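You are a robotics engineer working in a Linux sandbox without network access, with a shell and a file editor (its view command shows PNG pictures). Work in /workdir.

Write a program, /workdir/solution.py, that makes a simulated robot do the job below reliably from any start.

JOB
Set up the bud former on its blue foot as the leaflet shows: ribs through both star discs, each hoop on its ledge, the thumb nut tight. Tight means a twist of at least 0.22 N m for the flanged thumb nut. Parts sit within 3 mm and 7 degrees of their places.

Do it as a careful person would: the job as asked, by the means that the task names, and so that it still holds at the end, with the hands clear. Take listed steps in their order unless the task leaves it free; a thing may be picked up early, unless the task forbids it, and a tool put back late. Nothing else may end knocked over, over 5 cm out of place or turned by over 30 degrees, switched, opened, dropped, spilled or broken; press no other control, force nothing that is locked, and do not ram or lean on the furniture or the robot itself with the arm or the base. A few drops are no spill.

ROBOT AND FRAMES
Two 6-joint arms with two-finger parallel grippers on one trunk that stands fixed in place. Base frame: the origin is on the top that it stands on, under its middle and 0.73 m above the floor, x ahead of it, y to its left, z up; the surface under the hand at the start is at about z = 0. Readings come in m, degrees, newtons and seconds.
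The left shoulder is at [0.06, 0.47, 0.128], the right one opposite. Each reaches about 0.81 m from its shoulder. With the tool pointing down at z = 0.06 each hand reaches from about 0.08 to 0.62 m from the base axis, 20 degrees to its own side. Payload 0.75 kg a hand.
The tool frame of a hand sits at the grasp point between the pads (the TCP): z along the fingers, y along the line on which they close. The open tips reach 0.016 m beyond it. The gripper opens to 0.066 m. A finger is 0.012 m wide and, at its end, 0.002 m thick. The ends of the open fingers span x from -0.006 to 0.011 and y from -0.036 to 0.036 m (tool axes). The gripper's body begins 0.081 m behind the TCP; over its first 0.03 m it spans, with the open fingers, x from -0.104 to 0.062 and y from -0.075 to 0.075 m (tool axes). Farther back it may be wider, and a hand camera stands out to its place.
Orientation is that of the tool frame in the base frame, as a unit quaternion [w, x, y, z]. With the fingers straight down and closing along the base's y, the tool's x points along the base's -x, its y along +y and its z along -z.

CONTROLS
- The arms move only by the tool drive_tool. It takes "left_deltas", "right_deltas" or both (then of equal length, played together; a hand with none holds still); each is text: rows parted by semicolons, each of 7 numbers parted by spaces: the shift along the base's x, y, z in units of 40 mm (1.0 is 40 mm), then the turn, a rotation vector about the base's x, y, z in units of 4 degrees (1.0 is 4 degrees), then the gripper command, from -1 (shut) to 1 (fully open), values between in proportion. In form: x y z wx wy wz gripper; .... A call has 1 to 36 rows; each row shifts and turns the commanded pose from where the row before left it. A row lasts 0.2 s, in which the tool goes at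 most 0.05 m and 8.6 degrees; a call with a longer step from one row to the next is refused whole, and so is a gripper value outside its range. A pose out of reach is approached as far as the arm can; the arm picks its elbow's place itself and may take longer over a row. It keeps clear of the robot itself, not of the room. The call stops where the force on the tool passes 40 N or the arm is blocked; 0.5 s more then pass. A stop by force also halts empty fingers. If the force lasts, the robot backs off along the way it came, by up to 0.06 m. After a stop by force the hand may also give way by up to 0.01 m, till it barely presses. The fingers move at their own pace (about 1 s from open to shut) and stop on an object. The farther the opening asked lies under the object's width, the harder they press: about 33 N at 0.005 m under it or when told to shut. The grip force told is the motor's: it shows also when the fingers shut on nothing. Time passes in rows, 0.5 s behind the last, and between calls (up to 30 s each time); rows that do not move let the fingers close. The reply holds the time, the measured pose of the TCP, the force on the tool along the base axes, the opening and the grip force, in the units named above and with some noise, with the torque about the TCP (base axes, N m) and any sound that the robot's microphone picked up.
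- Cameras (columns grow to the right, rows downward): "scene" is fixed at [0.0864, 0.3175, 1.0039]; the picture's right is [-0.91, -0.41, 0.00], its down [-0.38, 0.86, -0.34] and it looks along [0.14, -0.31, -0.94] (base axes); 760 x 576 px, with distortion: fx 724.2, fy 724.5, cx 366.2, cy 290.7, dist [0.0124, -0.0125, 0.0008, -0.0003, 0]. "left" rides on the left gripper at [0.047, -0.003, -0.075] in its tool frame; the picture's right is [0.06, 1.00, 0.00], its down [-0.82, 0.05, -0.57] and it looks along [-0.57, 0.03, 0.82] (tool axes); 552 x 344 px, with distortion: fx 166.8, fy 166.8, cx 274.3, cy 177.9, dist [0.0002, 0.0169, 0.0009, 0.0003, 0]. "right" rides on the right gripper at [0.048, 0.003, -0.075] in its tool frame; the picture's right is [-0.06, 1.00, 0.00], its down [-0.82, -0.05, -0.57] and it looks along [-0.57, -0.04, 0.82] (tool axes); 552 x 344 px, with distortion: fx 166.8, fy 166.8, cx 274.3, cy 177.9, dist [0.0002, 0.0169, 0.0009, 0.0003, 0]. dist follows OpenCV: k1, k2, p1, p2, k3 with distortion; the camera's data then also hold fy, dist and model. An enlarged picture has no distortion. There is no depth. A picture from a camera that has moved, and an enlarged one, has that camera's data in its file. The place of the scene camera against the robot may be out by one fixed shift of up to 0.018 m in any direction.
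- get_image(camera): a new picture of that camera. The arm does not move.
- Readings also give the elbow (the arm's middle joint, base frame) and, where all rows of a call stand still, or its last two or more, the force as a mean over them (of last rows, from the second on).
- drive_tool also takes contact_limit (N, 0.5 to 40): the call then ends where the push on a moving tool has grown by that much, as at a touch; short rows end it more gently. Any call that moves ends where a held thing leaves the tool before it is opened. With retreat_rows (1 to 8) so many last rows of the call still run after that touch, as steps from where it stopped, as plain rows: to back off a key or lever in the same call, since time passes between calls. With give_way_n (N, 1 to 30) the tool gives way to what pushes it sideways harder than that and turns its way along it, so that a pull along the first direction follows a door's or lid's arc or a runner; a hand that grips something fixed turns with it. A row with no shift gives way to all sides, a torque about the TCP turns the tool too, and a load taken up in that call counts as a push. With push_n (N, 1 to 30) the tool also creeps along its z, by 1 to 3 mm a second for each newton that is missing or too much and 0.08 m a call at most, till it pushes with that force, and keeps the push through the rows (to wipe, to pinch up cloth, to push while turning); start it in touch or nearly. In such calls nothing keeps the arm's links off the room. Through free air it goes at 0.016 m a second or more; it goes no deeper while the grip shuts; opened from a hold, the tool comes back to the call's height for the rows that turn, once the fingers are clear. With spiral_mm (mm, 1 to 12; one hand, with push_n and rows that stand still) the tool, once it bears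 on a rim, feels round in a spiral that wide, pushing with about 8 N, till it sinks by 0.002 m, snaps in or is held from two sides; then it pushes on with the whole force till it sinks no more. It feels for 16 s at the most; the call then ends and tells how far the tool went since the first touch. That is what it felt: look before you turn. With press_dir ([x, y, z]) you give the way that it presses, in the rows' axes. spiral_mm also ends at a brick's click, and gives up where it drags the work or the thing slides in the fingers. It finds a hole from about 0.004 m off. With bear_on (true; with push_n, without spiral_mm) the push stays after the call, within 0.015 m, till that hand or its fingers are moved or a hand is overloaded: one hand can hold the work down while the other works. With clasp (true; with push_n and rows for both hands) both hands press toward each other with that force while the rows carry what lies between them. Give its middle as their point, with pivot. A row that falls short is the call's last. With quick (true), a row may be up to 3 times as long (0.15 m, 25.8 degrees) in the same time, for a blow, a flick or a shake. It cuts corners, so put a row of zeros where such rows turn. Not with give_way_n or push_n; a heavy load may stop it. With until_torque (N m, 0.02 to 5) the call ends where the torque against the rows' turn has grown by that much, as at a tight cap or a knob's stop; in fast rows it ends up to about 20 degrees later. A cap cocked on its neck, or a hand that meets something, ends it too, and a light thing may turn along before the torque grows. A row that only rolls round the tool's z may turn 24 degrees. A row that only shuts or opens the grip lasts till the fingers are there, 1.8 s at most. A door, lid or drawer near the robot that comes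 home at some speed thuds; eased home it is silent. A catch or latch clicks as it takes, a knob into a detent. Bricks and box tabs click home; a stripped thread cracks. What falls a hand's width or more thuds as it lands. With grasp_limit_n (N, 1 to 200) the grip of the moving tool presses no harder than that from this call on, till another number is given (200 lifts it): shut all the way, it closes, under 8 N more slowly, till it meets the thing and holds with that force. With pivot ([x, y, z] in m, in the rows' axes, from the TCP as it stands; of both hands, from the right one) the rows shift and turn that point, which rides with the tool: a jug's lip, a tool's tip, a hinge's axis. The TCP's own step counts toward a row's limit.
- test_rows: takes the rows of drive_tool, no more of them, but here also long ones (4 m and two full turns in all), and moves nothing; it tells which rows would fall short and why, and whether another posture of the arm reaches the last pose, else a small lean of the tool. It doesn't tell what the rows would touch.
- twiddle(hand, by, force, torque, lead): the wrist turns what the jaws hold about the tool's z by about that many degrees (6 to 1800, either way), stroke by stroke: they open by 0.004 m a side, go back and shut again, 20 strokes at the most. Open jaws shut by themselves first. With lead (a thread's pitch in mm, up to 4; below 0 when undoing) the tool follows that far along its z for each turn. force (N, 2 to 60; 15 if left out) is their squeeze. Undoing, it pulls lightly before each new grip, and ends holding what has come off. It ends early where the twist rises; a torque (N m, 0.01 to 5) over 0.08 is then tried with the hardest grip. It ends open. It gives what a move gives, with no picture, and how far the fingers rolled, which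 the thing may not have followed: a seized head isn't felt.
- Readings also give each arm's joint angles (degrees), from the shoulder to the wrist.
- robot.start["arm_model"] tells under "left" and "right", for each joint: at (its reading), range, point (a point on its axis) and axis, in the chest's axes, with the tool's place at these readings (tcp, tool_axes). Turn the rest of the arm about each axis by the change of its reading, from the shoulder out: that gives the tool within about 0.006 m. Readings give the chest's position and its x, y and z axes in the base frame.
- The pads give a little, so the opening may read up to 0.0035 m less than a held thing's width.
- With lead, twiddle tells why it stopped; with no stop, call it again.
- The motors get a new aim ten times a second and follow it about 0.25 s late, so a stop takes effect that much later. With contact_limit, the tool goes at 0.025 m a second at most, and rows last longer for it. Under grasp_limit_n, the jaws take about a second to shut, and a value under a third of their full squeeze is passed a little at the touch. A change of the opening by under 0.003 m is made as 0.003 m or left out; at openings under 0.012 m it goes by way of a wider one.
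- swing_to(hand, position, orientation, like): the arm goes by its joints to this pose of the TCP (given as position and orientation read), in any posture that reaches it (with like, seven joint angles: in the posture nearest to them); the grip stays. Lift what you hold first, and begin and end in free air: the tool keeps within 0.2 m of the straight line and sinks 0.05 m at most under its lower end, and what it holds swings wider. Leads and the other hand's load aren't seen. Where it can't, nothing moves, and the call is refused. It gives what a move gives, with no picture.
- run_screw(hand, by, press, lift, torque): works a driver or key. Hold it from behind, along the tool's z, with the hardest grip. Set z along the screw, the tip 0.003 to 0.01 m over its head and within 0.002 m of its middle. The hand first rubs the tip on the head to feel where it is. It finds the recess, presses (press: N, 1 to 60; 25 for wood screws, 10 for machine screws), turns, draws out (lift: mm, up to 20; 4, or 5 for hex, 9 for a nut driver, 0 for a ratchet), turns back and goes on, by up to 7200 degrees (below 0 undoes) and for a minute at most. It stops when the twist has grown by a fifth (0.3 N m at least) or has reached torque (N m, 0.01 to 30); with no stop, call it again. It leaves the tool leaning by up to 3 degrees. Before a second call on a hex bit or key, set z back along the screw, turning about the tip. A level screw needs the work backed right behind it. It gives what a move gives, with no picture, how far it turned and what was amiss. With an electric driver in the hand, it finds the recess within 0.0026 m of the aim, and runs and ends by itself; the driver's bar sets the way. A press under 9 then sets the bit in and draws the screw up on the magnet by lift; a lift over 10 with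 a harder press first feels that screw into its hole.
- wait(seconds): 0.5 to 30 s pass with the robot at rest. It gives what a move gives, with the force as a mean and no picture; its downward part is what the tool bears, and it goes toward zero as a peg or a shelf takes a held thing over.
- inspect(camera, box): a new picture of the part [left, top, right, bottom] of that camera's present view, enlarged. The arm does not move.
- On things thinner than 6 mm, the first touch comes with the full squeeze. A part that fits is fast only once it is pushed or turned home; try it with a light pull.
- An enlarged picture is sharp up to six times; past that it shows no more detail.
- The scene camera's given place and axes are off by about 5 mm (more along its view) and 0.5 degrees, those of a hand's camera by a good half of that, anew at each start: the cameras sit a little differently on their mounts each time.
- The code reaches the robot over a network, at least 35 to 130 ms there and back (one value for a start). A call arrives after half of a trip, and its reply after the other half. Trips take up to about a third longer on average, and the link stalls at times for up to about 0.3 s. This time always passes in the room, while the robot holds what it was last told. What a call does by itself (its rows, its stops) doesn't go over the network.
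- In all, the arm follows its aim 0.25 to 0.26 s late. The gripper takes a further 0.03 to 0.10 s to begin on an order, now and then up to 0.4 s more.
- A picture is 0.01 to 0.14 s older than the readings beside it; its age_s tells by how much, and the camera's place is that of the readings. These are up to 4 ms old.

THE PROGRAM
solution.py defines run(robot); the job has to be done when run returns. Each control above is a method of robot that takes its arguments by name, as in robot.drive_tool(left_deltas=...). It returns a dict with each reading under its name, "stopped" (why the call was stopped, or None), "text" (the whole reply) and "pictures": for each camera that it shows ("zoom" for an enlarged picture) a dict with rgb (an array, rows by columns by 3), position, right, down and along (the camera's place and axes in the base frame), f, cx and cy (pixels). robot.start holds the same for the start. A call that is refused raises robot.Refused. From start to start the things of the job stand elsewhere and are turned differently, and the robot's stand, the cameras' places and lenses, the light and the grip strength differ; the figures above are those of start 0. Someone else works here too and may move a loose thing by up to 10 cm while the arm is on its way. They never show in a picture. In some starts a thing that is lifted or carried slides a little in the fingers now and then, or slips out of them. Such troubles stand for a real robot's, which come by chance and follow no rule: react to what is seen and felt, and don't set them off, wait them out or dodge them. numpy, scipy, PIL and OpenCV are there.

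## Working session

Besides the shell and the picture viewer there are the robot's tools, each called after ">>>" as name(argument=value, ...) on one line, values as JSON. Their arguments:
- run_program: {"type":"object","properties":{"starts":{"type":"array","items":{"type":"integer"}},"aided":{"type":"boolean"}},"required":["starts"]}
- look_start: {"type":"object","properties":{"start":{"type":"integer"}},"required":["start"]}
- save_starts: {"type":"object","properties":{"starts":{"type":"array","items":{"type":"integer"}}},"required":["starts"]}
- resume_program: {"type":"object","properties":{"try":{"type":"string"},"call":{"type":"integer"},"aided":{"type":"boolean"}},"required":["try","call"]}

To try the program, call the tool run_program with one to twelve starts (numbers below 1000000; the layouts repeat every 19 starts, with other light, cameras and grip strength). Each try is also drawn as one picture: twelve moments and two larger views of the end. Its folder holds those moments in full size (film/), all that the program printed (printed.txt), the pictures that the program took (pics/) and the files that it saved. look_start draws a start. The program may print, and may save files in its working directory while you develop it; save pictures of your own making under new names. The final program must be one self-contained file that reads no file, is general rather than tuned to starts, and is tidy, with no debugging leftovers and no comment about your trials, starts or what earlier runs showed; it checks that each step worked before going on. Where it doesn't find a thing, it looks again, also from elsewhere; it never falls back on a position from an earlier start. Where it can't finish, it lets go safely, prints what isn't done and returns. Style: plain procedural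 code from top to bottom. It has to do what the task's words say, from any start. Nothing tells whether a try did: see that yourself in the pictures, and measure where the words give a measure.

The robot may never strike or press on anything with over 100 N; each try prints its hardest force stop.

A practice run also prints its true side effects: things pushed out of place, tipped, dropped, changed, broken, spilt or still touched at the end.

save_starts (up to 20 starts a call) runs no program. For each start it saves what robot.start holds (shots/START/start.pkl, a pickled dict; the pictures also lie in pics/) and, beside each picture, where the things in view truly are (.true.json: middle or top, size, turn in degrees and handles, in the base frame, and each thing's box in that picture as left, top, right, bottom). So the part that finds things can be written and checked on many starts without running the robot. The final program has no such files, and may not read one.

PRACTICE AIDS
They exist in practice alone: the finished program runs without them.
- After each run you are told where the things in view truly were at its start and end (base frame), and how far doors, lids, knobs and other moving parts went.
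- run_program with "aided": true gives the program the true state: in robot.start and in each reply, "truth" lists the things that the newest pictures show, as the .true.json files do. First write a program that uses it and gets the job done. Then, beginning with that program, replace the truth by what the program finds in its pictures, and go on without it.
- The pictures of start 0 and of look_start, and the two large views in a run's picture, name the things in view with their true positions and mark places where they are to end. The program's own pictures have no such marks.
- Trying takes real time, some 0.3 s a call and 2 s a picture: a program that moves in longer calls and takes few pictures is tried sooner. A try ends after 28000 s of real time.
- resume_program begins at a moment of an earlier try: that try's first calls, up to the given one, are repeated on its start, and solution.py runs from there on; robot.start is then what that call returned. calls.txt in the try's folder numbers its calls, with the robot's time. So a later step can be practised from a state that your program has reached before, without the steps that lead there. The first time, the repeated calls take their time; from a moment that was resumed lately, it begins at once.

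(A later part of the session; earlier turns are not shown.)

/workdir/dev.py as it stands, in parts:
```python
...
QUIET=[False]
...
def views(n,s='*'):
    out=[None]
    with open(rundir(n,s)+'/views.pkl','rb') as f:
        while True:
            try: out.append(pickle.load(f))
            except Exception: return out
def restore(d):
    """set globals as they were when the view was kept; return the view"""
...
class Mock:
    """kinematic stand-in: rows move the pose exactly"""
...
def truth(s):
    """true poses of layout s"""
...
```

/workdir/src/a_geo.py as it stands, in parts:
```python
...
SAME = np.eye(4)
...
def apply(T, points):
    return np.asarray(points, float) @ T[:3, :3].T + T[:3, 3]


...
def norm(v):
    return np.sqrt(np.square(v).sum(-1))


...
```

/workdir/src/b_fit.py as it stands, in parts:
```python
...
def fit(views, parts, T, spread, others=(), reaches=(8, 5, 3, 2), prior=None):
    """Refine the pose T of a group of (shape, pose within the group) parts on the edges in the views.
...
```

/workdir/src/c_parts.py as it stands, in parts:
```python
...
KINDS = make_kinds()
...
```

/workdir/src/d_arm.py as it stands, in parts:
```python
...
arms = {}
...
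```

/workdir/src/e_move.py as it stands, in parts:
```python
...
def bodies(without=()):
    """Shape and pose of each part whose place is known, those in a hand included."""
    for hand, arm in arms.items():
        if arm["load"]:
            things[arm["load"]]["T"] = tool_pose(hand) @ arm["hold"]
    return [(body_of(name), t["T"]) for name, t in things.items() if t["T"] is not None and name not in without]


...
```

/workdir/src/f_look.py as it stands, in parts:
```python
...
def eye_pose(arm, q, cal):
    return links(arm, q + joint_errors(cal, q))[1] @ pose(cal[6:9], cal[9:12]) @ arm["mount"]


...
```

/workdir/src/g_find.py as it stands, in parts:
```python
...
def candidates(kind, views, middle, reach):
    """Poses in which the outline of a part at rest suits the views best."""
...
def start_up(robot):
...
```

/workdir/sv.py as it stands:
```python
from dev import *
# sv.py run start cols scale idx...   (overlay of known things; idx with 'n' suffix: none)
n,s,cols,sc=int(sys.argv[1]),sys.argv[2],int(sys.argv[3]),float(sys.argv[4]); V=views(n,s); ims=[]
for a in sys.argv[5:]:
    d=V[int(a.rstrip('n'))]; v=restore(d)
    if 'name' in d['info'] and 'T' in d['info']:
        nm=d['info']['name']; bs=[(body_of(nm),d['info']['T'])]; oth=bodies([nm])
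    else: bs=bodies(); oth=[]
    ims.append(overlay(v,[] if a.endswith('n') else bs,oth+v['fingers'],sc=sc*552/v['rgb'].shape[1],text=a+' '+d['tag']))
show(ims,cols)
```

>>> run_program(starts=[0,1,2,3,4,5,6,7,8,9,10,11])

```text
start 0: the program ran to its end; ended at 158 s after 56 calls; force stops 0; side effects: none; picture: runs/011_start0/film.png
truly, at the start (base frame, m): plywood rib middle [0.228, 0.115, 0.082], turned -93.0 degrees; plywood rib middle [0.264, 0.113, 0.082], turned -93.0 degrees; plywood rib middle [0.3, 0.112, 0.082], turned -93.0 degrees; plywood rib middle [0.336, 0.11, 0.082], turned -93.0 degrees; plywood rib middle [0.372, 0.108, 0.082], turned -93.0 degrees; plywood rib middle [0.408, 0.107, 0.082], turned -93.0 degrees; plywood rib middle [0.444, 0.105, 0.082], turned -93.0 degrees; plywood rib middle [0.48, 0.103, 0.082], turned -93.0 degrees; short sleeve middle [0.127, 0.013, 0.018], turned 45.0 degrees; wide star disc middle [0.259, 0.253, 0.028], turned -162.0 degrees; long sleeve middle [0.144, 0.294, 0.026], turned -108.0 degrees; narrow star disc middle [0.454, 0.316, 0.028], turned -162.0 degrees; large former hoop middle [0.192, -0.232, 0.03], turned 176.0 degrees; middle former hoop middle [0.35, -0.244, 0.03], turned 176.0 degrees; small former hoop middle [0.192, -0.232, 0.03], turned 176.0 degrees; flanged thumb nut middle [0.458, 0.016, 0.01], turned 96.0 degrees
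truly, at the end (base frame, m): plywood rib middle [0.228, 0.115, 0.082], turned -93.0 degrees; plywood rib middle [0.264, 0.113, 0.082], turned -93.0 degrees; plywood rib middle [0.3, 0.112, 0.082], turned -93.0 degrees; plywood rib middle [0.336, 0.11, 0.082], turned -93.0 degrees; plywood rib middle [0.372, 0.108, 0.082], turned -93.0 degrees; plywood rib middle [0.408, 0.107, 0.082], turned -93.0 degrees; plywood rib middle [0.444, 0.105, 0.082], turned -93.0 degrees; plywood rib middle [0.48, 0.103, 0.082], turned -93.0 degrees; short sleeve middle [0.127, 0.013, 0.018], turned 45.0 degrees; wide star disc middle [0.259, 0.253, 0.028], turned -162.0 degrees; long sleeve middle [0.144, 0.294, 0.026], turned -108.0 degrees; narrow star disc middle [0.454, 0.316, 0.028], turned -162.0 degrees; large former hoop middle [0.192, -0.232, 0.03], turned 176.0 degrees; middle former hoop middle [0.35, -0.244, 0.03], turned 176.0 degrees; small former hoop middle [0.192, -0.232, 0.03], turned 176.0 degrees; flanged thumb nut middle [0.458, 0.016, 0.01], turned 96.0 degrees

start 1: the program ran to its end; ended at 152 s after 56 calls; force stops 0; side effects: none; picture: runs/011_start1/film.png
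truly, at the start (base frame, m): plywood rib middle [0.076, 0.09, 0.082], turned -85.0 degrees; plywood rib middle [0.112, 0.094, 0.082], turned -85.0 degrees; plywood rib middle [0.148, 0.097, 0.082], turned -85.0 degrees; plywood rib middle [0.184, 0.101, 0.082], turned -85.0 degrees; plywood rib middle [0.22, 0.104, 0.082], turned -85.0 degrees; plywood rib middle [0.256, 0.107, 0.082], turned -85.0 degrees; plywood rib middle [0.291, 0.111, 0.082], turned -85.0 degrees; plywood rib middle [0.327, 0.114, 0.082], turned -85.0 degrees; short sleeve middle [0.215, 0.022, 0.018], turned 87.0 degrees; wide star disc middle [0.252, 0.26, 0.028], turned -177.0 degrees; long sleeve middle [0.459, 0.056, 0.026], turned -118.0 degrees; narrow star disc middle [0.456, 0.27, 0.028], turned -177.0 degrees; large former hoop middle [0.218, -0.23, 0.03], turned 180.0 degrees; middle former hoop middle [0.376, -0.232, 0.03], turned 180.0 degrees; small former hoop middle [0.218, -0.23, 0.03], turned 180.0 degrees; flanged thumb nut middle [0.122, -0.029, 0.01], turned 88.0 degrees
truly, at the end (base frame, m): plywood rib middle [0.076, 0.09, 0.082], turned -85.0 degrees; plywood rib middle [0.112, 0.094, 0.082], turned -85.0 degrees; plywood rib middle [0.148, 0.097, 0.082], turned -85.0 degrees; plywood rib middle [0.184, 0.101, 0.082], turned -85.0 degrees; plywood rib middle [0.22, 0.104, 0.082], turned -85.0 degrees; plywood rib middle [0.256, 0.107, 0.082], turned -85.0 degrees; plywood rib middle [0.291, 0.111, 0.082], turned -85.0 degrees; plywood rib middle [0.327, 0.114, 0.082], turned -85.0 degrees; short sleeve middle [0.215, 0.022, 0.018], turned 87.0 degrees; wide star disc middle [0.252, 0.26, 0.028], turned -177.0 degrees; long sleeve middle [0.459, 0.056, 0.026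], turned -118.0 degrees; narrow star disc middle [0.456, 0.27, 0.028], turned -177.0 degrees; large former hoop middle [0.218, -0.23, 0.03], turned 180.0 degrees; middle former hoop middle [0.376, -0.232, 0.03], turned 180.0 degrees; small former hoop middle [0.218, -0.23, 0.03], turned 180.0 degrees; flanged thumb nut middle [0.122, -0.029, 0.01], turned 88.0 degrees

start 2: the program ran to its end; ended at 156 s after 56 calls; force stops 0; side effects: none; picture: runs/011_start2/film.png
truly, at the start (base frame, m): plywood rib middle [0.129, 0.134, 0.082], turned -92.0 degrees; plywood rib middle [0.165, 0.133, 0.082], turned -92.0 degrees; plywood rib middle [0.201, 0.132, 0.082], turned -92.0 degrees; plywood rib middle [0.237, 0.131, 0.082], turned -92.0 degrees; plywood rib middle [0.273, 0.13, 0.082], turned -92.0 degrees; plywood rib middle [0.309, 0.129, 0.082], turned -92.0 degrees; plywood rib middle [0.345, 0.128, 0.082], turned -92.0 degrees; plywood rib middle [0.381, 0.127, 0.082], turned -92.0 degrees; short sleeve middle [0.233, 0.332, 0.018], turned -118.0 degrees; wide star disc middle [0.278, 0.245, 0.028], turned -179.0 degrees; long sleeve middle [0.453, 0.047, 0.026], turned 33.0 degrees; narrow star disc middle [0.483, 0.25, 0.028], turned -179.0 degrees; large former hoop middle [0.284, -0.223, 0.03], turned 176.0 degrees; middle former hoop middle [0.441, -0.233, 0.03], turned 176.0 degrees; small former hoop middle [0.284, -0.223, 0.03], turned 176.0 degrees; flanged thumb nut middle [0.454, -0.048, 0.01], turned -89.0 degrees
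truly, at the end (base frame, m): plywood rib middle [0.129, 0.134, 0.082], turned -92.0 degrees; plywood rib middle [0.165, 0.133, 0.082], turned -92.0 degrees; plywood rib middle [0.201, 0.132, 0.082], turned -92.0 degrees; plywood rib middle [0.237, 0.131, 0.082], turned -92.0 degrees; plywood rib middle [0.273, 0.13, 0.082], turned -92.0 degrees; plywood rib middle [0.309, 0.129, 0.082], turned -92.0 degrees; plywood rib middle [0.345, 0.128, 0.082], turned -92.0 degrees; plywood rib middle [0.381, 0.127, 0.082], turned -92.0 degrees; short sleeve middle [0.233, 0.332, 0.018], turned -118.0 degrees; wide star disc middle [0.278, 0.245, 0.028], turned -179.0 degrees; long sleeve middle [0.453, 0.047, 0.026], turned 33.0 degrees; narrow star disc middle [0.483, 0.25, 0.028], turned -179.0 degrees; large former hoop middle [0.284, -0.223, 0.03], turned 176.0 degrees; middle former hoop middle [0.441, -0.233, 0.03], turned 176.0 degrees; small former hoop middle [0.284, -0.223, 0.03], turned 176.0 degrees; flanged thumb nut middle [0.454, -0.048, 0.01], turned -89.0 degrees

start 3: the program ran to its end; ended at 155 s after 56 calls; force stops 0; side effects: none; picture: runs/011_start3/film.png
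truly, at the start (base frame, m): plywood rib middle [0.12, 0.088, 0.082], turned -82.0 degrees; plywood rib middle [0.156, 0.094, 0.082], turned -82.0 degrees; plywood rib middle [0.192, 0.099, 0.082], turned -82.0 degrees; plywood rib middle [0.227, 0.104, 0.082], turned -82.0 degrees; plywood rib middle [0.263, 0.109, 0.082], turned -82.0 degrees; plywood rib middle [0.299, 0.114, 0.082], turned -82.0 degrees; plywood rib middle [0.334, 0.12, 0.082], turned -82.0 degrees; plywood rib middle [0.37, 0.125, 0.082], turned -82.0 degrees; short sleeve middle [0.528, -0.013, 0.018], turned -43.0 degrees; wide star disc middle [0.317, 0.247, 0.028], turned -175.0 degrees; long sleeve middle [0.238, 0.325, 0.026], turned -77.0 degrees; narrow star disc middle [0.521, 0.265, 0.028], turned -175.0 degrees; large former hoop middle [0.334, -0.205, 0.03], turned -177.0 degrees; middle former hoop middle [0.492, -0.197, 0.03], turned -177.0 degrees; small former hoop middle [0.334, -0.205, 0.03], turned -177.0 degrees; flanged thumb nut middle [0.191, -0.149, 0.01], turned -19.0 degrees
truly, at the end (base frame, m): plywood rib middle [0.12, 0.088, 0.082], turned -82.0 degrees; plywood rib middle [0.156, 0.094, 0.082], turned -82.0 degrees; plywood rib middle [0.192, 0.099, 0.082], turned -82.0 degrees; plywood rib middle [0.227, 0.104, 0.082], turned -82.0 degrees; plywood rib middle [0.263, 0.109, 0.082], turned -82.0 degrees; plywood rib middle [0.299, 0.114, 0.082], turned -82.0 degrees; plywood rib middle [0.334, 0.12, 0.082], turned -82.0 degrees; plywood rib middle [0.37, 0.125, 0.082], turned -82.0 degrees; short sleeve middle [0.528, -0.013, 0.018], turned -43.0 degrees; wide star disc middle [0.317, 0.247, 0.028], turned -175.0 degrees; long sleeve middle [0.238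, 0.325, 0.026], turned -77.0 degrees; narrow star disc middle [0.521, 0.265, 0.028], turned -175.0 degrees; large former hoop middle [0.334, -0.205, 0.03], turned -177.0 degrees; middle former hoop middle [0.492, -0.197, 0.03], turned -177.0 degrees; small former hoop middle [0.334, -0.205, 0.03], turned -177.0 degrees; flanged thumb nut middle [0.191, -0.149, 0.01], turned -19.0 degrees

start 4: the program ran to its end; ended at 152 s after 56 calls; force stops 0; side effects: none; picture: runs/011_start4/film.png
truly, at the start (base frame, m): plywood rib middle [0.19, 0.157, 0.082], turned -94.0 degrees; plywood rib middle [0.226, 0.155, 0.082], turned -94.0 degrees; plywood rib middle [0.262, 0.152, 0.082], turned -94.0 degrees; plywood rib middle [0.298, 0.15, 0.082], turned -94.0 degrees; plywood rib middle [0.334, 0.148, 0.082], turned -94.0 degrees; plywood rib middle [0.37, 0.146, 0.082], turned -94.0 degrees; plywood rib middle [0.406, 0.143, 0.082], turned -94.0 degrees; plywood rib middle [0.441, 0.141, 0.082], turned -94.0 degrees; short sleeve middle [0.335, 0.347, 0.018], turned 29.0 degrees; wide star disc middle [0.227, 0.277, 0.028], turned -171.0 degrees; long sleeve middle [0.384, 0.39, 0.026], turned 33.0 degrees; narrow star disc middle [0.429, 0.31, 0.028], turned -171.0 degrees; large former hoop middle [0.182, -0.162, 0.03], turned -174.0 degrees; middle former hoop middle [0.339, -0.146, 0.03], turned -174.0 degrees; small former hoop middle [0.182, -0.162, 0.03], turned -174.0 degrees; flanged thumb nut middle [0.451, 0.067, 0.01], turned -171.0 degrees
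truly, at the end (base frame, m): plywood rib middle [0.19, 0.157, 0.082], turned -94.0 degrees; plywood rib middle [0.226, 0.155, 0.082], turned -94.0 degrees; plywood rib middle [0.262, 0.152, 0.082], turned -94.0 degrees; plywood rib middle [0.298, 0.15, 0.082], turned -94.0 degrees; plywood rib middle [0.334, 0.148, 0.082], turned -94.0 degrees; plywood rib middle [0.37, 0.146, 0.082], turned -94.0 degrees; plywood rib middle [0.406, 0.143, 0.082], turned -94.0 degrees; plywood rib middle [0.441, 0.141, 0.082], turned -94.0 degrees; short sleeve middle [0.335, 0.347, 0.018], turned 29.0 degrees; wide star disc middle [0.227, 0.277, 0.028], turned -171.0 degrees; long sleeve middle [0.384, 0.39, 0.026], turned 33.0 degrees; narrow star disc middle [0.429, 0.31, 0.028], turned -171.0 degrees; large former hoop middle [0.182, -0.162, 0.03], turned -174.0 degrees; middle former hoop middle [0.339, -0.146, 0.03], turned -174.0 degrees; small former hoop middle [0.182, -0.162, 0.03], turned -174.0 degrees; flanged thumb nut middle [0.451, 0.067, 0.01], turned -171.0 degrees

start 5: the program ran to its end; ended at 155 s after 56 calls; force stops 0; side effects: none; picture: runs/011_start5/film.png
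truly, at the start (base frame, m): plywood rib middle [0.176, 0.1, 0.082], turned -86.0 degrees; plywood rib middle [0.212, 0.103, 0.082], turned -86.0 degrees; plywood rib middle [0.248, 0.106, 0.082], turned -86.0 degrees; plywood rib middle [0.284, 0.108, 0.082], turned -86.0 degrees; plywood rib middle [0.32, 0.111, 0.082], turned -86.0 degrees; plywood rib middle [0.356, 0.114, 0.082], turned -86.0 degrees; plywood rib middle [0.391, 0.117, 0.082], turned -86.0 degrees; plywood rib middle [0.427, 0.119, 0.082], turned -86.0 degrees; short sleeve middle [0.099, 0.091, 0.018], turned -170.0 degrees; wide star disc middle [0.241, 0.285, 0.028], turned -177.0 degrees; long sleeve middle [0.477, 0.062, 0.026], turned -96.0 degrees; narrow star disc middle [0.445, 0.297, 0.028], turned -177.0 degrees; large former hoop middle [0.267, -0.219, 0.03], turned -175.0 degrees; middle former hoop middle [0.424, -0.204, 0.03], turned -175.0 degrees; small former hoop middle [0.267, -0.219, 0.03], turned -175.0 degrees; flanged thumb nut middle [0.118, 0.269, 0.01], turned -60.0 degrees
truly, at the end (base frame, m): plywood rib middle [0.176, 0.1, 0.082], turned -86.0 degrees; plywood rib middle [0.212, 0.103, 0.082], turned -86.0 degrees; plywood rib middle [0.248, 0.106, 0.082], turned -86.0 degrees; plywood rib middle [0.284, 0.108, 0.082], turned -86.0 degrees; plywood rib middle [0.32, 0.111, 0.082], turned -86.0 degrees; plywood rib middle [0.356, 0.114, 0.082], turned -86.0 degrees; plywood rib middle [0.391, 0.117, 0.082], turned -86.0 degrees; plywood rib middle [0.427, 0.119, 0.082], turned -86.0 degrees; short sleeve middle [0.099, 0.091, 0.018], turned -170.0 degrees; wide star disc middle [0.241, 0.285, 0.028], turned -177.0 degrees; long sleeve middle [0.477,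 0.062, 0.026], turned -96.0 degrees; narrow star disc middle [0.445, 0.297, 0.028], turned -177.0 degrees; large former hoop middle [0.267, -0.219, 0.03], turned -175.0 degrees; middle former hoop middle [0.424, -0.204, 0.03], turned -175.0 degrees; small former hoop middle [0.267, -0.219, 0.03], turned -175.0 degrees; flanged thumb nut middle [0.118, 0.269, 0.01], turned -60.0 degrees

start 6: the program ran to its end; ended at 155 s after 56 calls; force stops 0; side effects: none; picture: runs/011_start6/film.png
truly, at the start (base frame, m): plywood rib middle [0.202, 0.087, 0.082], turned -84.0 degrees; plywood rib middle [0.238, 0.091, 0.082], turned -84.0 degrees; plywood rib middle [0.274, 0.095, 0.082], turned -84.0 degrees; plywood rib middle [0.309, 0.099, 0.082], turned -84.0 degrees; plywood rib middle [0.345, 0.103, 0.082], turned -84.0 degrees; plywood rib middle [0.381, 0.107, 0.082], turned -84.0 degrees; plywood rib middle [0.417, 0.111, 0.082], turned -84.0 degrees; plywood rib middle [0.453, 0.115, 0.082], turned -84.0 degrees; short sleeve middle [0.177, -0.003, 0.018], turned -134.0 degrees; wide star disc middle [0.214, 0.322, 0.028], turned 159.0 degrees; long sleeve middle [0.487, 0.263, 0.026], turned -93.0 degrees; narrow star disc middle [0.406, 0.25, 0.028], turned 159.0 degrees; large former hoop middle [0.195, -0.216, 0.03], turned 177.0 degrees; middle former hoop middle [0.353, -0.223, 0.03], turned 177.0 degrees; small former hoop middle [0.195, -0.216, 0.03], turned 177.0 degrees; flanged thumb nut middle [0.054, 0.094, 0.01], turned 171.0 degrees
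truly, at the end (base frame, m): plywood rib middle [0.202, 0.087, 0.082], turned -84.0 degrees; plywood rib middle [0.238, 0.091, 0.082], turned -84.0 degrees; plywood rib middle [0.274, 0.095, 0.082], turned -84.0 degrees; plywood rib middle [0.309, 0.099, 0.082], turned -84.0 degrees; plywood rib middle [0.345, 0.103, 0.082], turned -84.0 degrees; plywood rib middle [0.381, 0.107, 0.082], turned -84.0 degrees; plywood rib middle [0.417, 0.111, 0.082], turned -84.0 degrees; plywood rib middle [0.453, 0.115, 0.082], turned -84.0 degrees; short sleeve middle [0.177, -0.003, 0.018], turned -134.0 degrees; wide star disc middle [0.214, 0.322, 0.028], turned 159.0 degrees; long sleeve middle [0.487, 0.263, 0.026], turned -93.0 degrees; narrow star disc middle [0.406, 0.25, 0.028], turned 159.0 degrees; large former hoop middle [0.195, -0.216, 0.03], turned 177.0 degrees; middle former hoop middle [0.353, -0.223, 0.03], turned 177.0 degrees; small former hoop middle [0.195, -0.216, 0.03], turned 177.0 degrees; flanged thumb nut middle [0.054, 0.094, 0.01], turned 171.0 degrees

start 7: the program ran to its end; ended at 157 s after 56 calls; force stops 0; side effects: none; picture: runs/011_start7/film.png
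truly, at the start (base frame, m): plywood rib middle [0.227, 0.096, 0.082], turned -81.0 degrees; plywood rib middle [0.263, 0.102, 0.082], turned -81.0 degrees; plywood rib middle [0.298, 0.107, 0.082], turned -81.0 degrees; plywood rib middle [0.334, 0.112, 0.082], turned -81.0 degrees; plywood rib middle [0.369, 0.118, 0.082], turned -81.0 degrees; plywood rib middle [0.405, 0.123, 0.082], turned -81.0 degrees; plywood rib middle [0.44, 0.129, 0.082], turned -81.0 degrees; plywood rib middle [0.476, 0.134, 0.082], turned -81.0 degrees; short sleeve middle [0.339, 0.307, 0.012], turned 4.0 degrees; wide star disc middle [0.22, 0.245, 0.028], turned 180.0 degrees; long sleeve middle [0.267, 0.316, 0.026], turned 174.0 degrees; narrow star disc middle [0.425, 0.245, 0.028], turned 180.0 degrees; large former hoop middle [0.147, -0.196, 0.03], turned 179.0 degrees; middle former hoop middle [0.305, -0.199, 0.03], turned 179.0 degrees; small former hoop middle [0.147, -0.196, 0.03], turned 179.0 degrees; flanged thumb nut middle [0.192, -0.056, 0.01], turned -159.0 degrees
truly, at the end (base frame, m): plywood rib middle [0.227, 0.096, 0.082], turned -81.0 degrees; plywood rib middle [0.263, 0.102, 0.082], turned -81.0 degrees; plywood rib middle [0.298, 0.107, 0.082], turned -81.0 degrees; plywood rib middle [0.334, 0.112, 0.082], turned -81.0 degrees; plywood rib middle [0.369, 0.118, 0.082], turned -81.0 degrees; plywood rib middle [0.405, 0.123, 0.082], turned -81.0 degrees; plywood rib middle [0.44, 0.129, 0.082], turned -81.0 degrees; plywood rib middle [0.476, 0.134, 0.082], turned -81.0 degrees; short sleeve middle [0.339, 0.307, 0.012], turned 4.0 degrees; wide star disc middle [0.22, 0.245, 0.028], turned 180.0 degrees; long sleeve middle [0.267, 0.316, 0.026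], turned 174.0 degrees; narrow star disc middle [0.425, 0.245, 0.028], turned 180.0 degrees; large former hoop middle [0.147, -0.196, 0.03], turned 179.0 degrees; middle former hoop middle [0.305, -0.199, 0.03], turned 179.0 degrees; small former hoop middle [0.147, -0.196, 0.03], turned 179.0 degrees; flanged thumb nut middle [0.192, -0.056, 0.01], turned -159.0 degrees

start 8: the program ran to its end; ended at 154 s after 56 calls; force stops 0; side effects: none; picture: runs/011_start8/film.png
truly, at the start (base frame, m): plywood rib middle [0.159, 0.105, 0.082], turned -90.0 degrees; plywood rib middle [0.195, 0.105, 0.082], turned -90.0 degrees; plywood rib middle [0.231, 0.106, 0.082], turned -90.0 degrees; plywood rib middle [0.267, 0.106, 0.082], turned -90.0 degrees; plywood rib middle [0.303, 0.106, 0.082], turned -90.0 degrees; plywood rib middle [0.339, 0.106, 0.082], turned -90.0 degrees; plywood rib middle [0.375, 0.106, 0.082], turned -90.0 degrees; plywood rib middle [0.411, 0.106, 0.082], turned -90.0 degrees; short sleeve middle [0.149, 0.255, 0.018], turned 105.0 degrees; wide star disc middle [0.238, 0.252, 0.028], turned 177.0 degrees; long sleeve middle [0.321, 0.324, 0.026], turned 136.0 degrees; narrow star disc middle [0.443, 0.243, 0.028], turned 177.0 degrees; large former hoop middle [0.239, -0.212, 0.03], turned 171.0 degrees; middle former hoop middle [0.395, -0.236, 0.03], turned 171.0 degrees; small former hoop middle [0.239, -0.212, 0.03], turned 171.0 degrees; flanged thumb nut middle [0.101, -0.003, 0.01], turned -76.0 degrees
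truly, at the end (base frame, m): plywood rib middle [0.159, 0.105, 0.082], turned -90.0 degrees; plywood rib middle [0.195, 0.105, 0.082], turned -90.0 degrees; plywood rib middle [0.231, 0.106, 0.082], turned -90.0 degrees; plywood rib middle [0.267, 0.106, 0.082], turned -90.0 degrees; plywood rib middle [0.303, 0.106, 0.082], turned -90.0 degrees; plywood rib middle [0.339, 0.106, 0.082], turned -90.0 degrees; plywood rib middle [0.375, 0.106, 0.082], turned -90.0 degrees; plywood rib middle [0.411, 0.106, 0.082], turned -90.0 degrees; short sleeve middle [0.149, 0.255, 0.018], turned 105.0 degrees; wide star disc middle [0.238, 0.252, 0.028], turned 177.0 degrees; long sleeve middle [0.321, 0.324, 0.026], turned 136.0 degrees; narrow star disc middle [0.443, 0.243, 0.028], turned 177.0 degrees; large former hoop middle [0.239, -0.212, 0.03], turned 171.0 degrees; middle former hoop middle [0.395, -0.236, 0.03], turned 171.0 degrees; small former hoop middle [0.239, -0.212, 0.03], turned 171.0 degrees; flanged thumb nut middle [0.101, -0.003, 0.01], turned -76.0 degrees

start 9: the program ran to its end; ended at 157 s after 56 calls; force stops 0; side effects: none; picture: runs/011_start9/film.png
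truly, at the start (base frame, m): plywood rib middle [0.164, 0.12, 0.082], turned -95.0 degrees; plywood rib middle [0.199, 0.117, 0.082], turned -95.0 degrees; plywood rib middle [0.235, 0.114, 0.082], turned -95.0 degrees; plywood rib middle [0.271, 0.111, 0.082], turned -95.0 degrees; plywood rib middle [0.307, 0.107, 0.082], turned -95.0 degrees; plywood rib middle [0.343, 0.104, 0.082], turned -95.0 degrees; plywood rib middle [0.379, 0.101, 0.082], turned -95.0 degrees; plywood rib middle [0.415, 0.098, 0.082], turned -95.0 degrees; short sleeve middle [0.476, 0.32, 0.018], turned -88.0 degrees; wide star disc middle [0.271, 0.234, 0.028], turned -176.0 degrees; long sleeve middle [0.24, 0.331, 0.026], turned 54.0 degrees; narrow star disc middle [0.475, 0.247, 0.028], turned -176.0 degrees; large former hoop middle [0.196, -0.208, 0.03], turned 171.0 degrees; middle former hoop middle [0.352, -0.233, 0.03], turned 171.0 degrees; small former hoop middle [0.196, -0.208, 0.03], turned 171.0 degrees; flanged thumb nut middle [0.508, -0.112, 0.01], turned -137.0 degrees
truly, at the end (base frame, m): plywood rib middle [0.164, 0.12, 0.082], turned -95.0 degrees; plywood rib middle [0.199, 0.117, 0.082], turned -95.0 degrees; plywood rib middle [0.235, 0.114, 0.082], turned -95.0 degrees; plywood rib middle [0.271, 0.111, 0.082], turned -95.0 degrees; plywood rib middle [0.307, 0.107, 0.082], turned -95.0 degrees; plywood rib middle [0.343, 0.104, 0.082], turned -95.0 degrees; plywood rib middle [0.379, 0.101, 0.082], turned -95.0 degrees; plywood rib middle [0.415, 0.098, 0.082], turned -95.0 degrees; short sleeve middle [0.476, 0.32, 0.018], turned -88.0 degrees; wide star disc middle [0.271, 0.234, 0.028], turned -176.0 degrees; long sleeve middle [0.24, 0.331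, 0.026], turned 54.0 degrees; narrow star disc middle [0.475, 0.247, 0.028], turned -176.0 degrees; large former hoop middle [0.196, -0.208, 0.03], turned 171.0 degrees; middle former hoop middle [0.352, -0.233, 0.03], turned 171.0 degrees; small former hoop middle [0.196, -0.208, 0.03], turned 171.0 degrees; flanged thumb nut middle [0.508, -0.112, 0.01], turned -137.0 degrees

start 10: the program ran to its end; ended at 152 s after 56 calls; force stops 0; side effects: none; picture: runs/011_start10/film.png
truly, at the start (base frame, m): plywood rib middle [0.284, 0.158, 0.082], turned -92.0 degrees; plywood rib middle [0.32, 0.157, 0.082], turned -92.0 degrees; plywood rib middle [0.356, 0.155, 0.082], turned -92.0 degrees; plywood rib middle [0.392, 0.154, 0.082], turned -92.0 degrees; plywood rib middle [0.428, 0.153, 0.082], turned -92.0 degrees; plywood rib middle [0.464, 0.151, 0.082], turned -92.0 degrees; plywood rib middle [0.5, 0.15, 0.082], turned -92.0 degrees; plywood rib middle [0.536, 0.149, 0.082], turned -92.0 degrees; short sleeve middle [0.39, 0.364, 0.018], turned 94.0 degrees; wide star disc middle [0.29, 0.318, 0.028], turned 177.0 degrees; long sleeve middle [0.227, 0.107, 0.026], turned -56.0 degrees; narrow star disc middle [0.495, 0.307, 0.028], turned 177.0 degrees; large former hoop middle [0.32, -0.175, 0.03], turned -177.0 degrees; middle former hoop middle [0.478, -0.166, 0.03], turned -177.0 degrees; small former hoop middle [0.32, -0.175, 0.03], turned -177.0 degrees; flanged thumb nut middle [0.095, 0.12, 0.01], turned -14.0 degrees
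truly, at the end (base frame, m): plywood rib middle [0.284, 0.158, 0.082], turned -92.0 degrees; plywood rib middle [0.32, 0.157, 0.082], turned -92.0 degrees; plywood rib middle [0.356, 0.155, 0.082], turned -92.0 degrees; plywood rib middle [0.392, 0.154, 0.082], turned -92.0 degrees; plywood rib middle [0.428, 0.153, 0.082], turned -92.0 degrees; plywood rib middle [0.464, 0.151, 0.082], turned -92.0 degrees; plywood rib middle [0.5, 0.15, 0.082], turned -92.0 degrees; plywood rib middle [0.536, 0.149, 0.082], turned -92.0 degrees; short sleeve middle [0.39, 0.364, 0.018], turned 94.0 degrees; wide star disc middle [0.29, 0.318, 0.028], turned 177.0 degrees; long sleeve middle [0.227, 0.107, 0.026], turned -56.0 degrees; narrow star disc middle [0.495, 0.307, 0.028], turned 177.0 degrees; large former hoop middle [0.32, -0.175, 0.03], turned -177.0 degrees; middle former hoop middle [0.478, -0.166, 0.03], turned -177.0 degrees; small former hoop middle [0.32, -0.175, 0.03], turned -177.0 degrees; flanged thumb nut middle [0.095, 0.12, 0.01], turned -14.0 degrees

start 11: the program ran to its end; ended at 154 s after 56 calls; force stops 0; side effects: none; picture: runs/011_start11/film.png
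truly, at the start (base frame, m): plywood rib middle [0.184, 0.122, 0.082], turned -98.0 degrees; plywood rib middle [0.22, 0.117, 0.082], turned -98.0 degrees; plywood rib middle [0.256, 0.112, 0.082], turned -98.0 degrees; plywood rib middle [0.291, 0.108, 0.082], turned -98.0 degrees; plywood rib middle [0.327, 0.103, 0.082], turned -98.0 degrees; plywood rib middle [0.363, 0.098, 0.082], turned -98.0 degrees; plywood rib middle [0.398, 0.093, 0.082], turned -98.0 degrees; plywood rib middle [0.434, 0.089, 0.082], turned -98.0 degrees; short sleeve middle [0.304, 0.337, 0.018], turned 99.0 degrees; wide star disc middle [0.181, 0.258, 0.028], turned -179.0 degrees; long sleeve middle [0.487, 0.255, 0.026], turned 175.0 degrees; narrow star disc middle [0.386, 0.263, 0.028], turned -179.0 degrees; large former hoop middle [0.282, -0.203, 0.03], turned -178.0 degrees; middle former hoop middle [0.44, -0.198, 0.03], turned -178.0 degrees; small former hoop middle [0.282, -0.203, 0.03], turned -178.0 degrees; flanged thumb nut middle [0.099, -0.036, 0.01], turned 5.0 degrees
truly, at the end (base frame, m): plywood rib middle [0.184, 0.122, 0.082], turned -98.0 degrees; plywood rib middle [0.22, 0.117, 0.082], turned -98.0 degrees; plywood rib middle [0.256, 0.112, 0.082], turned -98.0 degrees; plywood rib middle [0.291, 0.108, 0.082], turned -98.0 degrees; plywood rib middle [0.327, 0.103, 0.082], turned -98.0 degrees; plywood rib middle [0.363, 0.098, 0.082], turned -98.0 degrees; plywood rib middle [0.398, 0.093, 0.082], turned -98.0 degrees; plywood rib middle [0.434, 0.089, 0.082], turned -98.0 degrees; short sleeve middle [0.304, 0.337, 0.018], turned 99.0 degrees; wide star disc middle [0.181, 0.258, 0.028], turned -179.0 degrees; long sleeve middle [0.487, 0.255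, 0.026], turned 175.0 degrees; narrow star disc middle [0.386, 0.263, 0.028], turned -179.0 degrees; large former hoop middle [0.282, -0.203, 0.03], turned -178.0 degrees; middle former hoop middle [0.44, -0.198, 0.03], turned -178.0 degrees; small former hoop middle [0.282, -0.203, 0.03], turned -178.0 degrees; flanged thumb nut middle [0.099, -0.036, 0.01], turned 5.0 degrees
```

```bash
cd /workdir && for s in 0 1 2 3 4 5 6 7 8 9 10 11; do echo -n "$s: "; grep "pic.*cal" runs/011_start$s/log.txt | sed 's/.*share., //; s/)//' | tr '\n' ' '; grep " cal left" runs/011_start$s/log.txt | tail -1 | cut -c24-50; done; python3 sv.py 11 7 4 0.7 8n 9n 10n 11n 12n 13n 21n 22n 23n 24n 25n 26n
```

```text
0: 0.93 0.92 0.92 0.93 0.93 0.93 0.9 0.9 0.89 0.89 0.89 0.88 0.89 0.86  [325.41 -30.84   0.44] [-0
1: 0.94 0.92 0.88 0.93 0.92 0.91 0.9 0.92 0.91 0.9 0.9 0.91 0.9 0.9  [323.07 -28.69   0.14] [ 0
2: 0.92 0.91 0.92 0.89 0.92 0.9 0.88 0.9 0.91 0.9 0.91 0.88 0.92 0.89  [319.39 -28.81   0.3 ] [-0
3: 0.94 0.91 0.88 0.91 0.91 0.9 0.9 0.92 0.93 0.94 0.89 0.92 0.89 0.89  [371.22 -26.57   0.46] [-0
4: 0.89 0.91 0.87 0.92 0.91 0.9 0.88 0.89 0.9 0.92 0.88 0.85 0.86 0.88  [321.64  17.85   0.13] [ 0
5: 0.92 0.94 0.93 0.89 0.92 0.93 0.92 0.93 0.94 0.93 0.92 0.93 0.88 0.92  [322.03 -34.56  -0.89] [ 0
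6: 0.92 0.93 0.94 0.92 0.92 0.93 0.93 0.91 0.93 0.91 0.91 0.89 0.89 0.92  [320.83 -34.63  -0.17] [-0
7: 0.89 0.89 0.86 0.88 0.89 0.88 0.87 0.91 0.94 0.92 0.93 0.9 0.91 0.89  [322.7  -31.36   0.25] [ 0
8: 0.93 0.95 0.93 0.93 0.94 0.93 0.91 0.91 0.93 0.91 0.93 0.9 0.92 0.93  [322.6  -31.11  -0.05] [-0
9: 0.92 0.94 0.9 0.9 0.91 0.9 0.91 0.89 0.9 0.91 0.88 0.92 0.87 0.89  [370.23 -32.7   -0.25] [ 0
10: 0.91 0.91 0.92 0.9 0.91 0.91 0.89 0.88 0.87 0.9 0.88 0.85 0.85 0.89  [364.83  20.76   0.5 ] [ 0
11: 0.9 0.92 0.91 0.91 0.91 0.89 0.87 0.92 0.95 0.94 0.92 0.9 0.89 0.92  [321.84 -26.4   -0.2 ] [ 0
```

View /workdir/v/a.png

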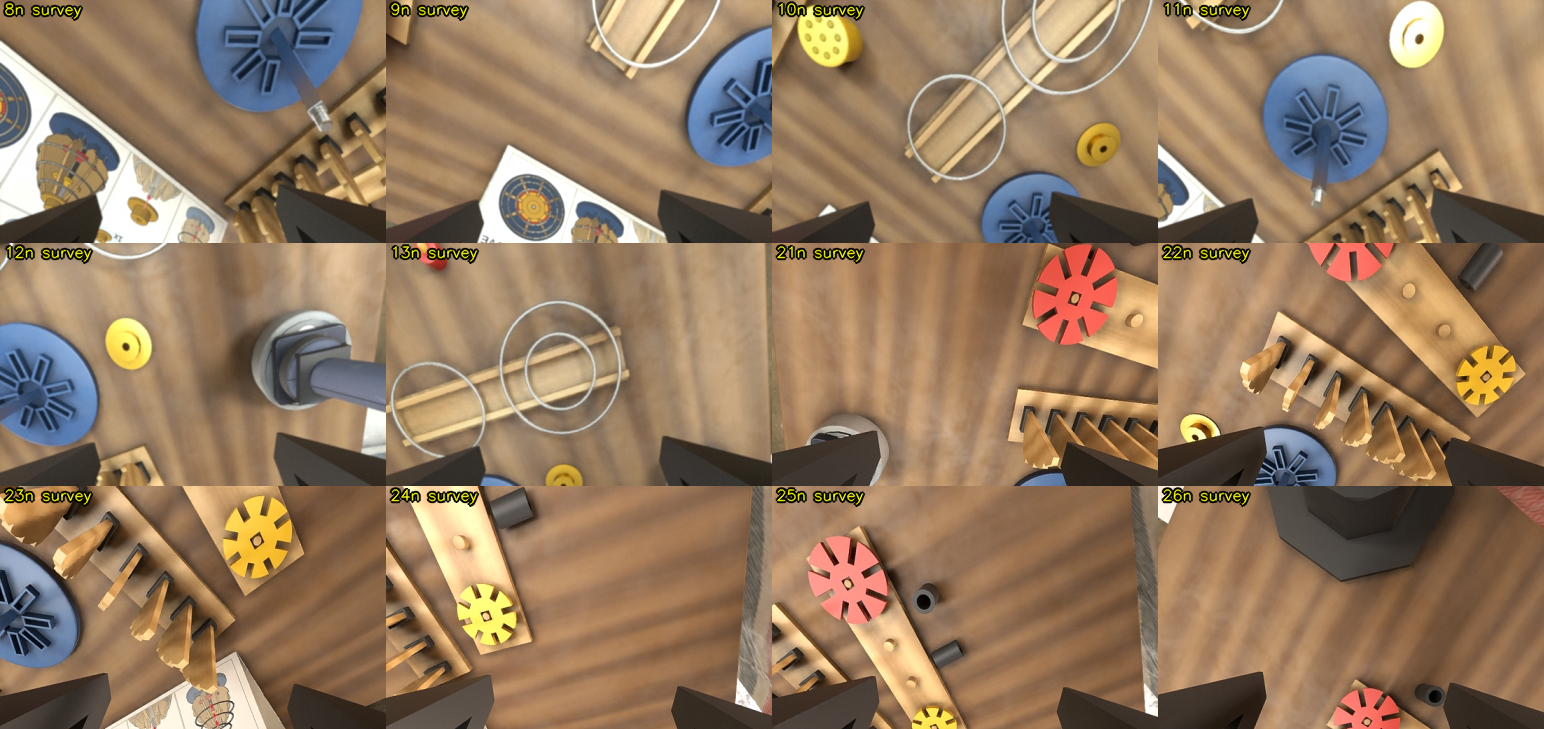

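```bash
cd /workdir && cat > t16.py <<'E'
from dev import *
QUIET[0]=True
def load(n,s):
    start_up(Mock(int(s)%19)); V=views(n,s); vs=[restore(d) for d in V[1:] if d['tag']=='survey']
    for v in vs:
        if 'camera' in v: v['T']=eye_pose(arms[v['camera']],v['q'],arms[v['camera']]['cal'])
    return vs
if __name__=='__main__':
  for s in sys.argv[1:]:
    vs=load(11,s); tr=truth(int(s)); mid=np.array([290,100,0.]); t0=time.time()
    for kind in ('short sleeve','long sleeve','nut','wide disc','narrow disc','large hoop','middle hoop','small hoop'):
        c=candidates(kind,vs,mid,420); out=[]
        for T in c:
            T2,share,cov=fit(vs,[(KINDS[kind]['body'],SAME)],T,(4,4,1,1,1,6),bodies(),(6,4,3,2))
            m=KINDS[kind]['body']['middle']; e=norm(apply(T2,m)-apply(tr[kind],m))
            out.append((share,e))
        out.sort(reverse=True)
        print(s,kind,' '.join('%.2f/%.0f'%o for o in out[:4]),round(time.time()-t0))
E
python3 t16.py 7 0
```

```text
7 short sleeve 0.67/70 0.51/310 0.46/212 0.46/333 4
7 long sleeve 0.98/3 0.46/363 0.42/381 0.40/205 8
7 nut 0.81/2 0.81/2 0.80/2 0.53/420 10
7 wide disc 0.86/3 0.86/3 0.84/3 0.53/207 14
7 narrow disc 0.87/3 0.87/3 0.84/3 0.50/203 18
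7 large hoop 0.95/3 0.55/244 0.38/28 0.37/425 22
7 middle hoop 0.85/4 0.43/172 0.41/30 0.38/148 26
7 small hoop 0.87/3 0.65/418 0.56/462 0.49/28 29
0 short sleeve 0.84/279 0.79/5 0.55/581 0.48/472 3
0 long sleeve 0.94/4 0.57/541 0.47/197 0.46/179 7
0 nut 0.73/5 0.72/5 0.72/5 0.65/185 9
0 wide disc 0.80/4 0.80/4 0.80/4 0.52/208 14
0 narrow disc 0.82/3 0.82/3 0.50/202 0.50/202 18
0 large hoop 0.76/241 0.70/7 0.54/29 0.53/243 22
0 middle hoop 0.76/6 0.50/271 0.50/32 0.49/293 26
0 small hoop 0.78/7 0.74/403 0.61/29 0.50/587 29
```

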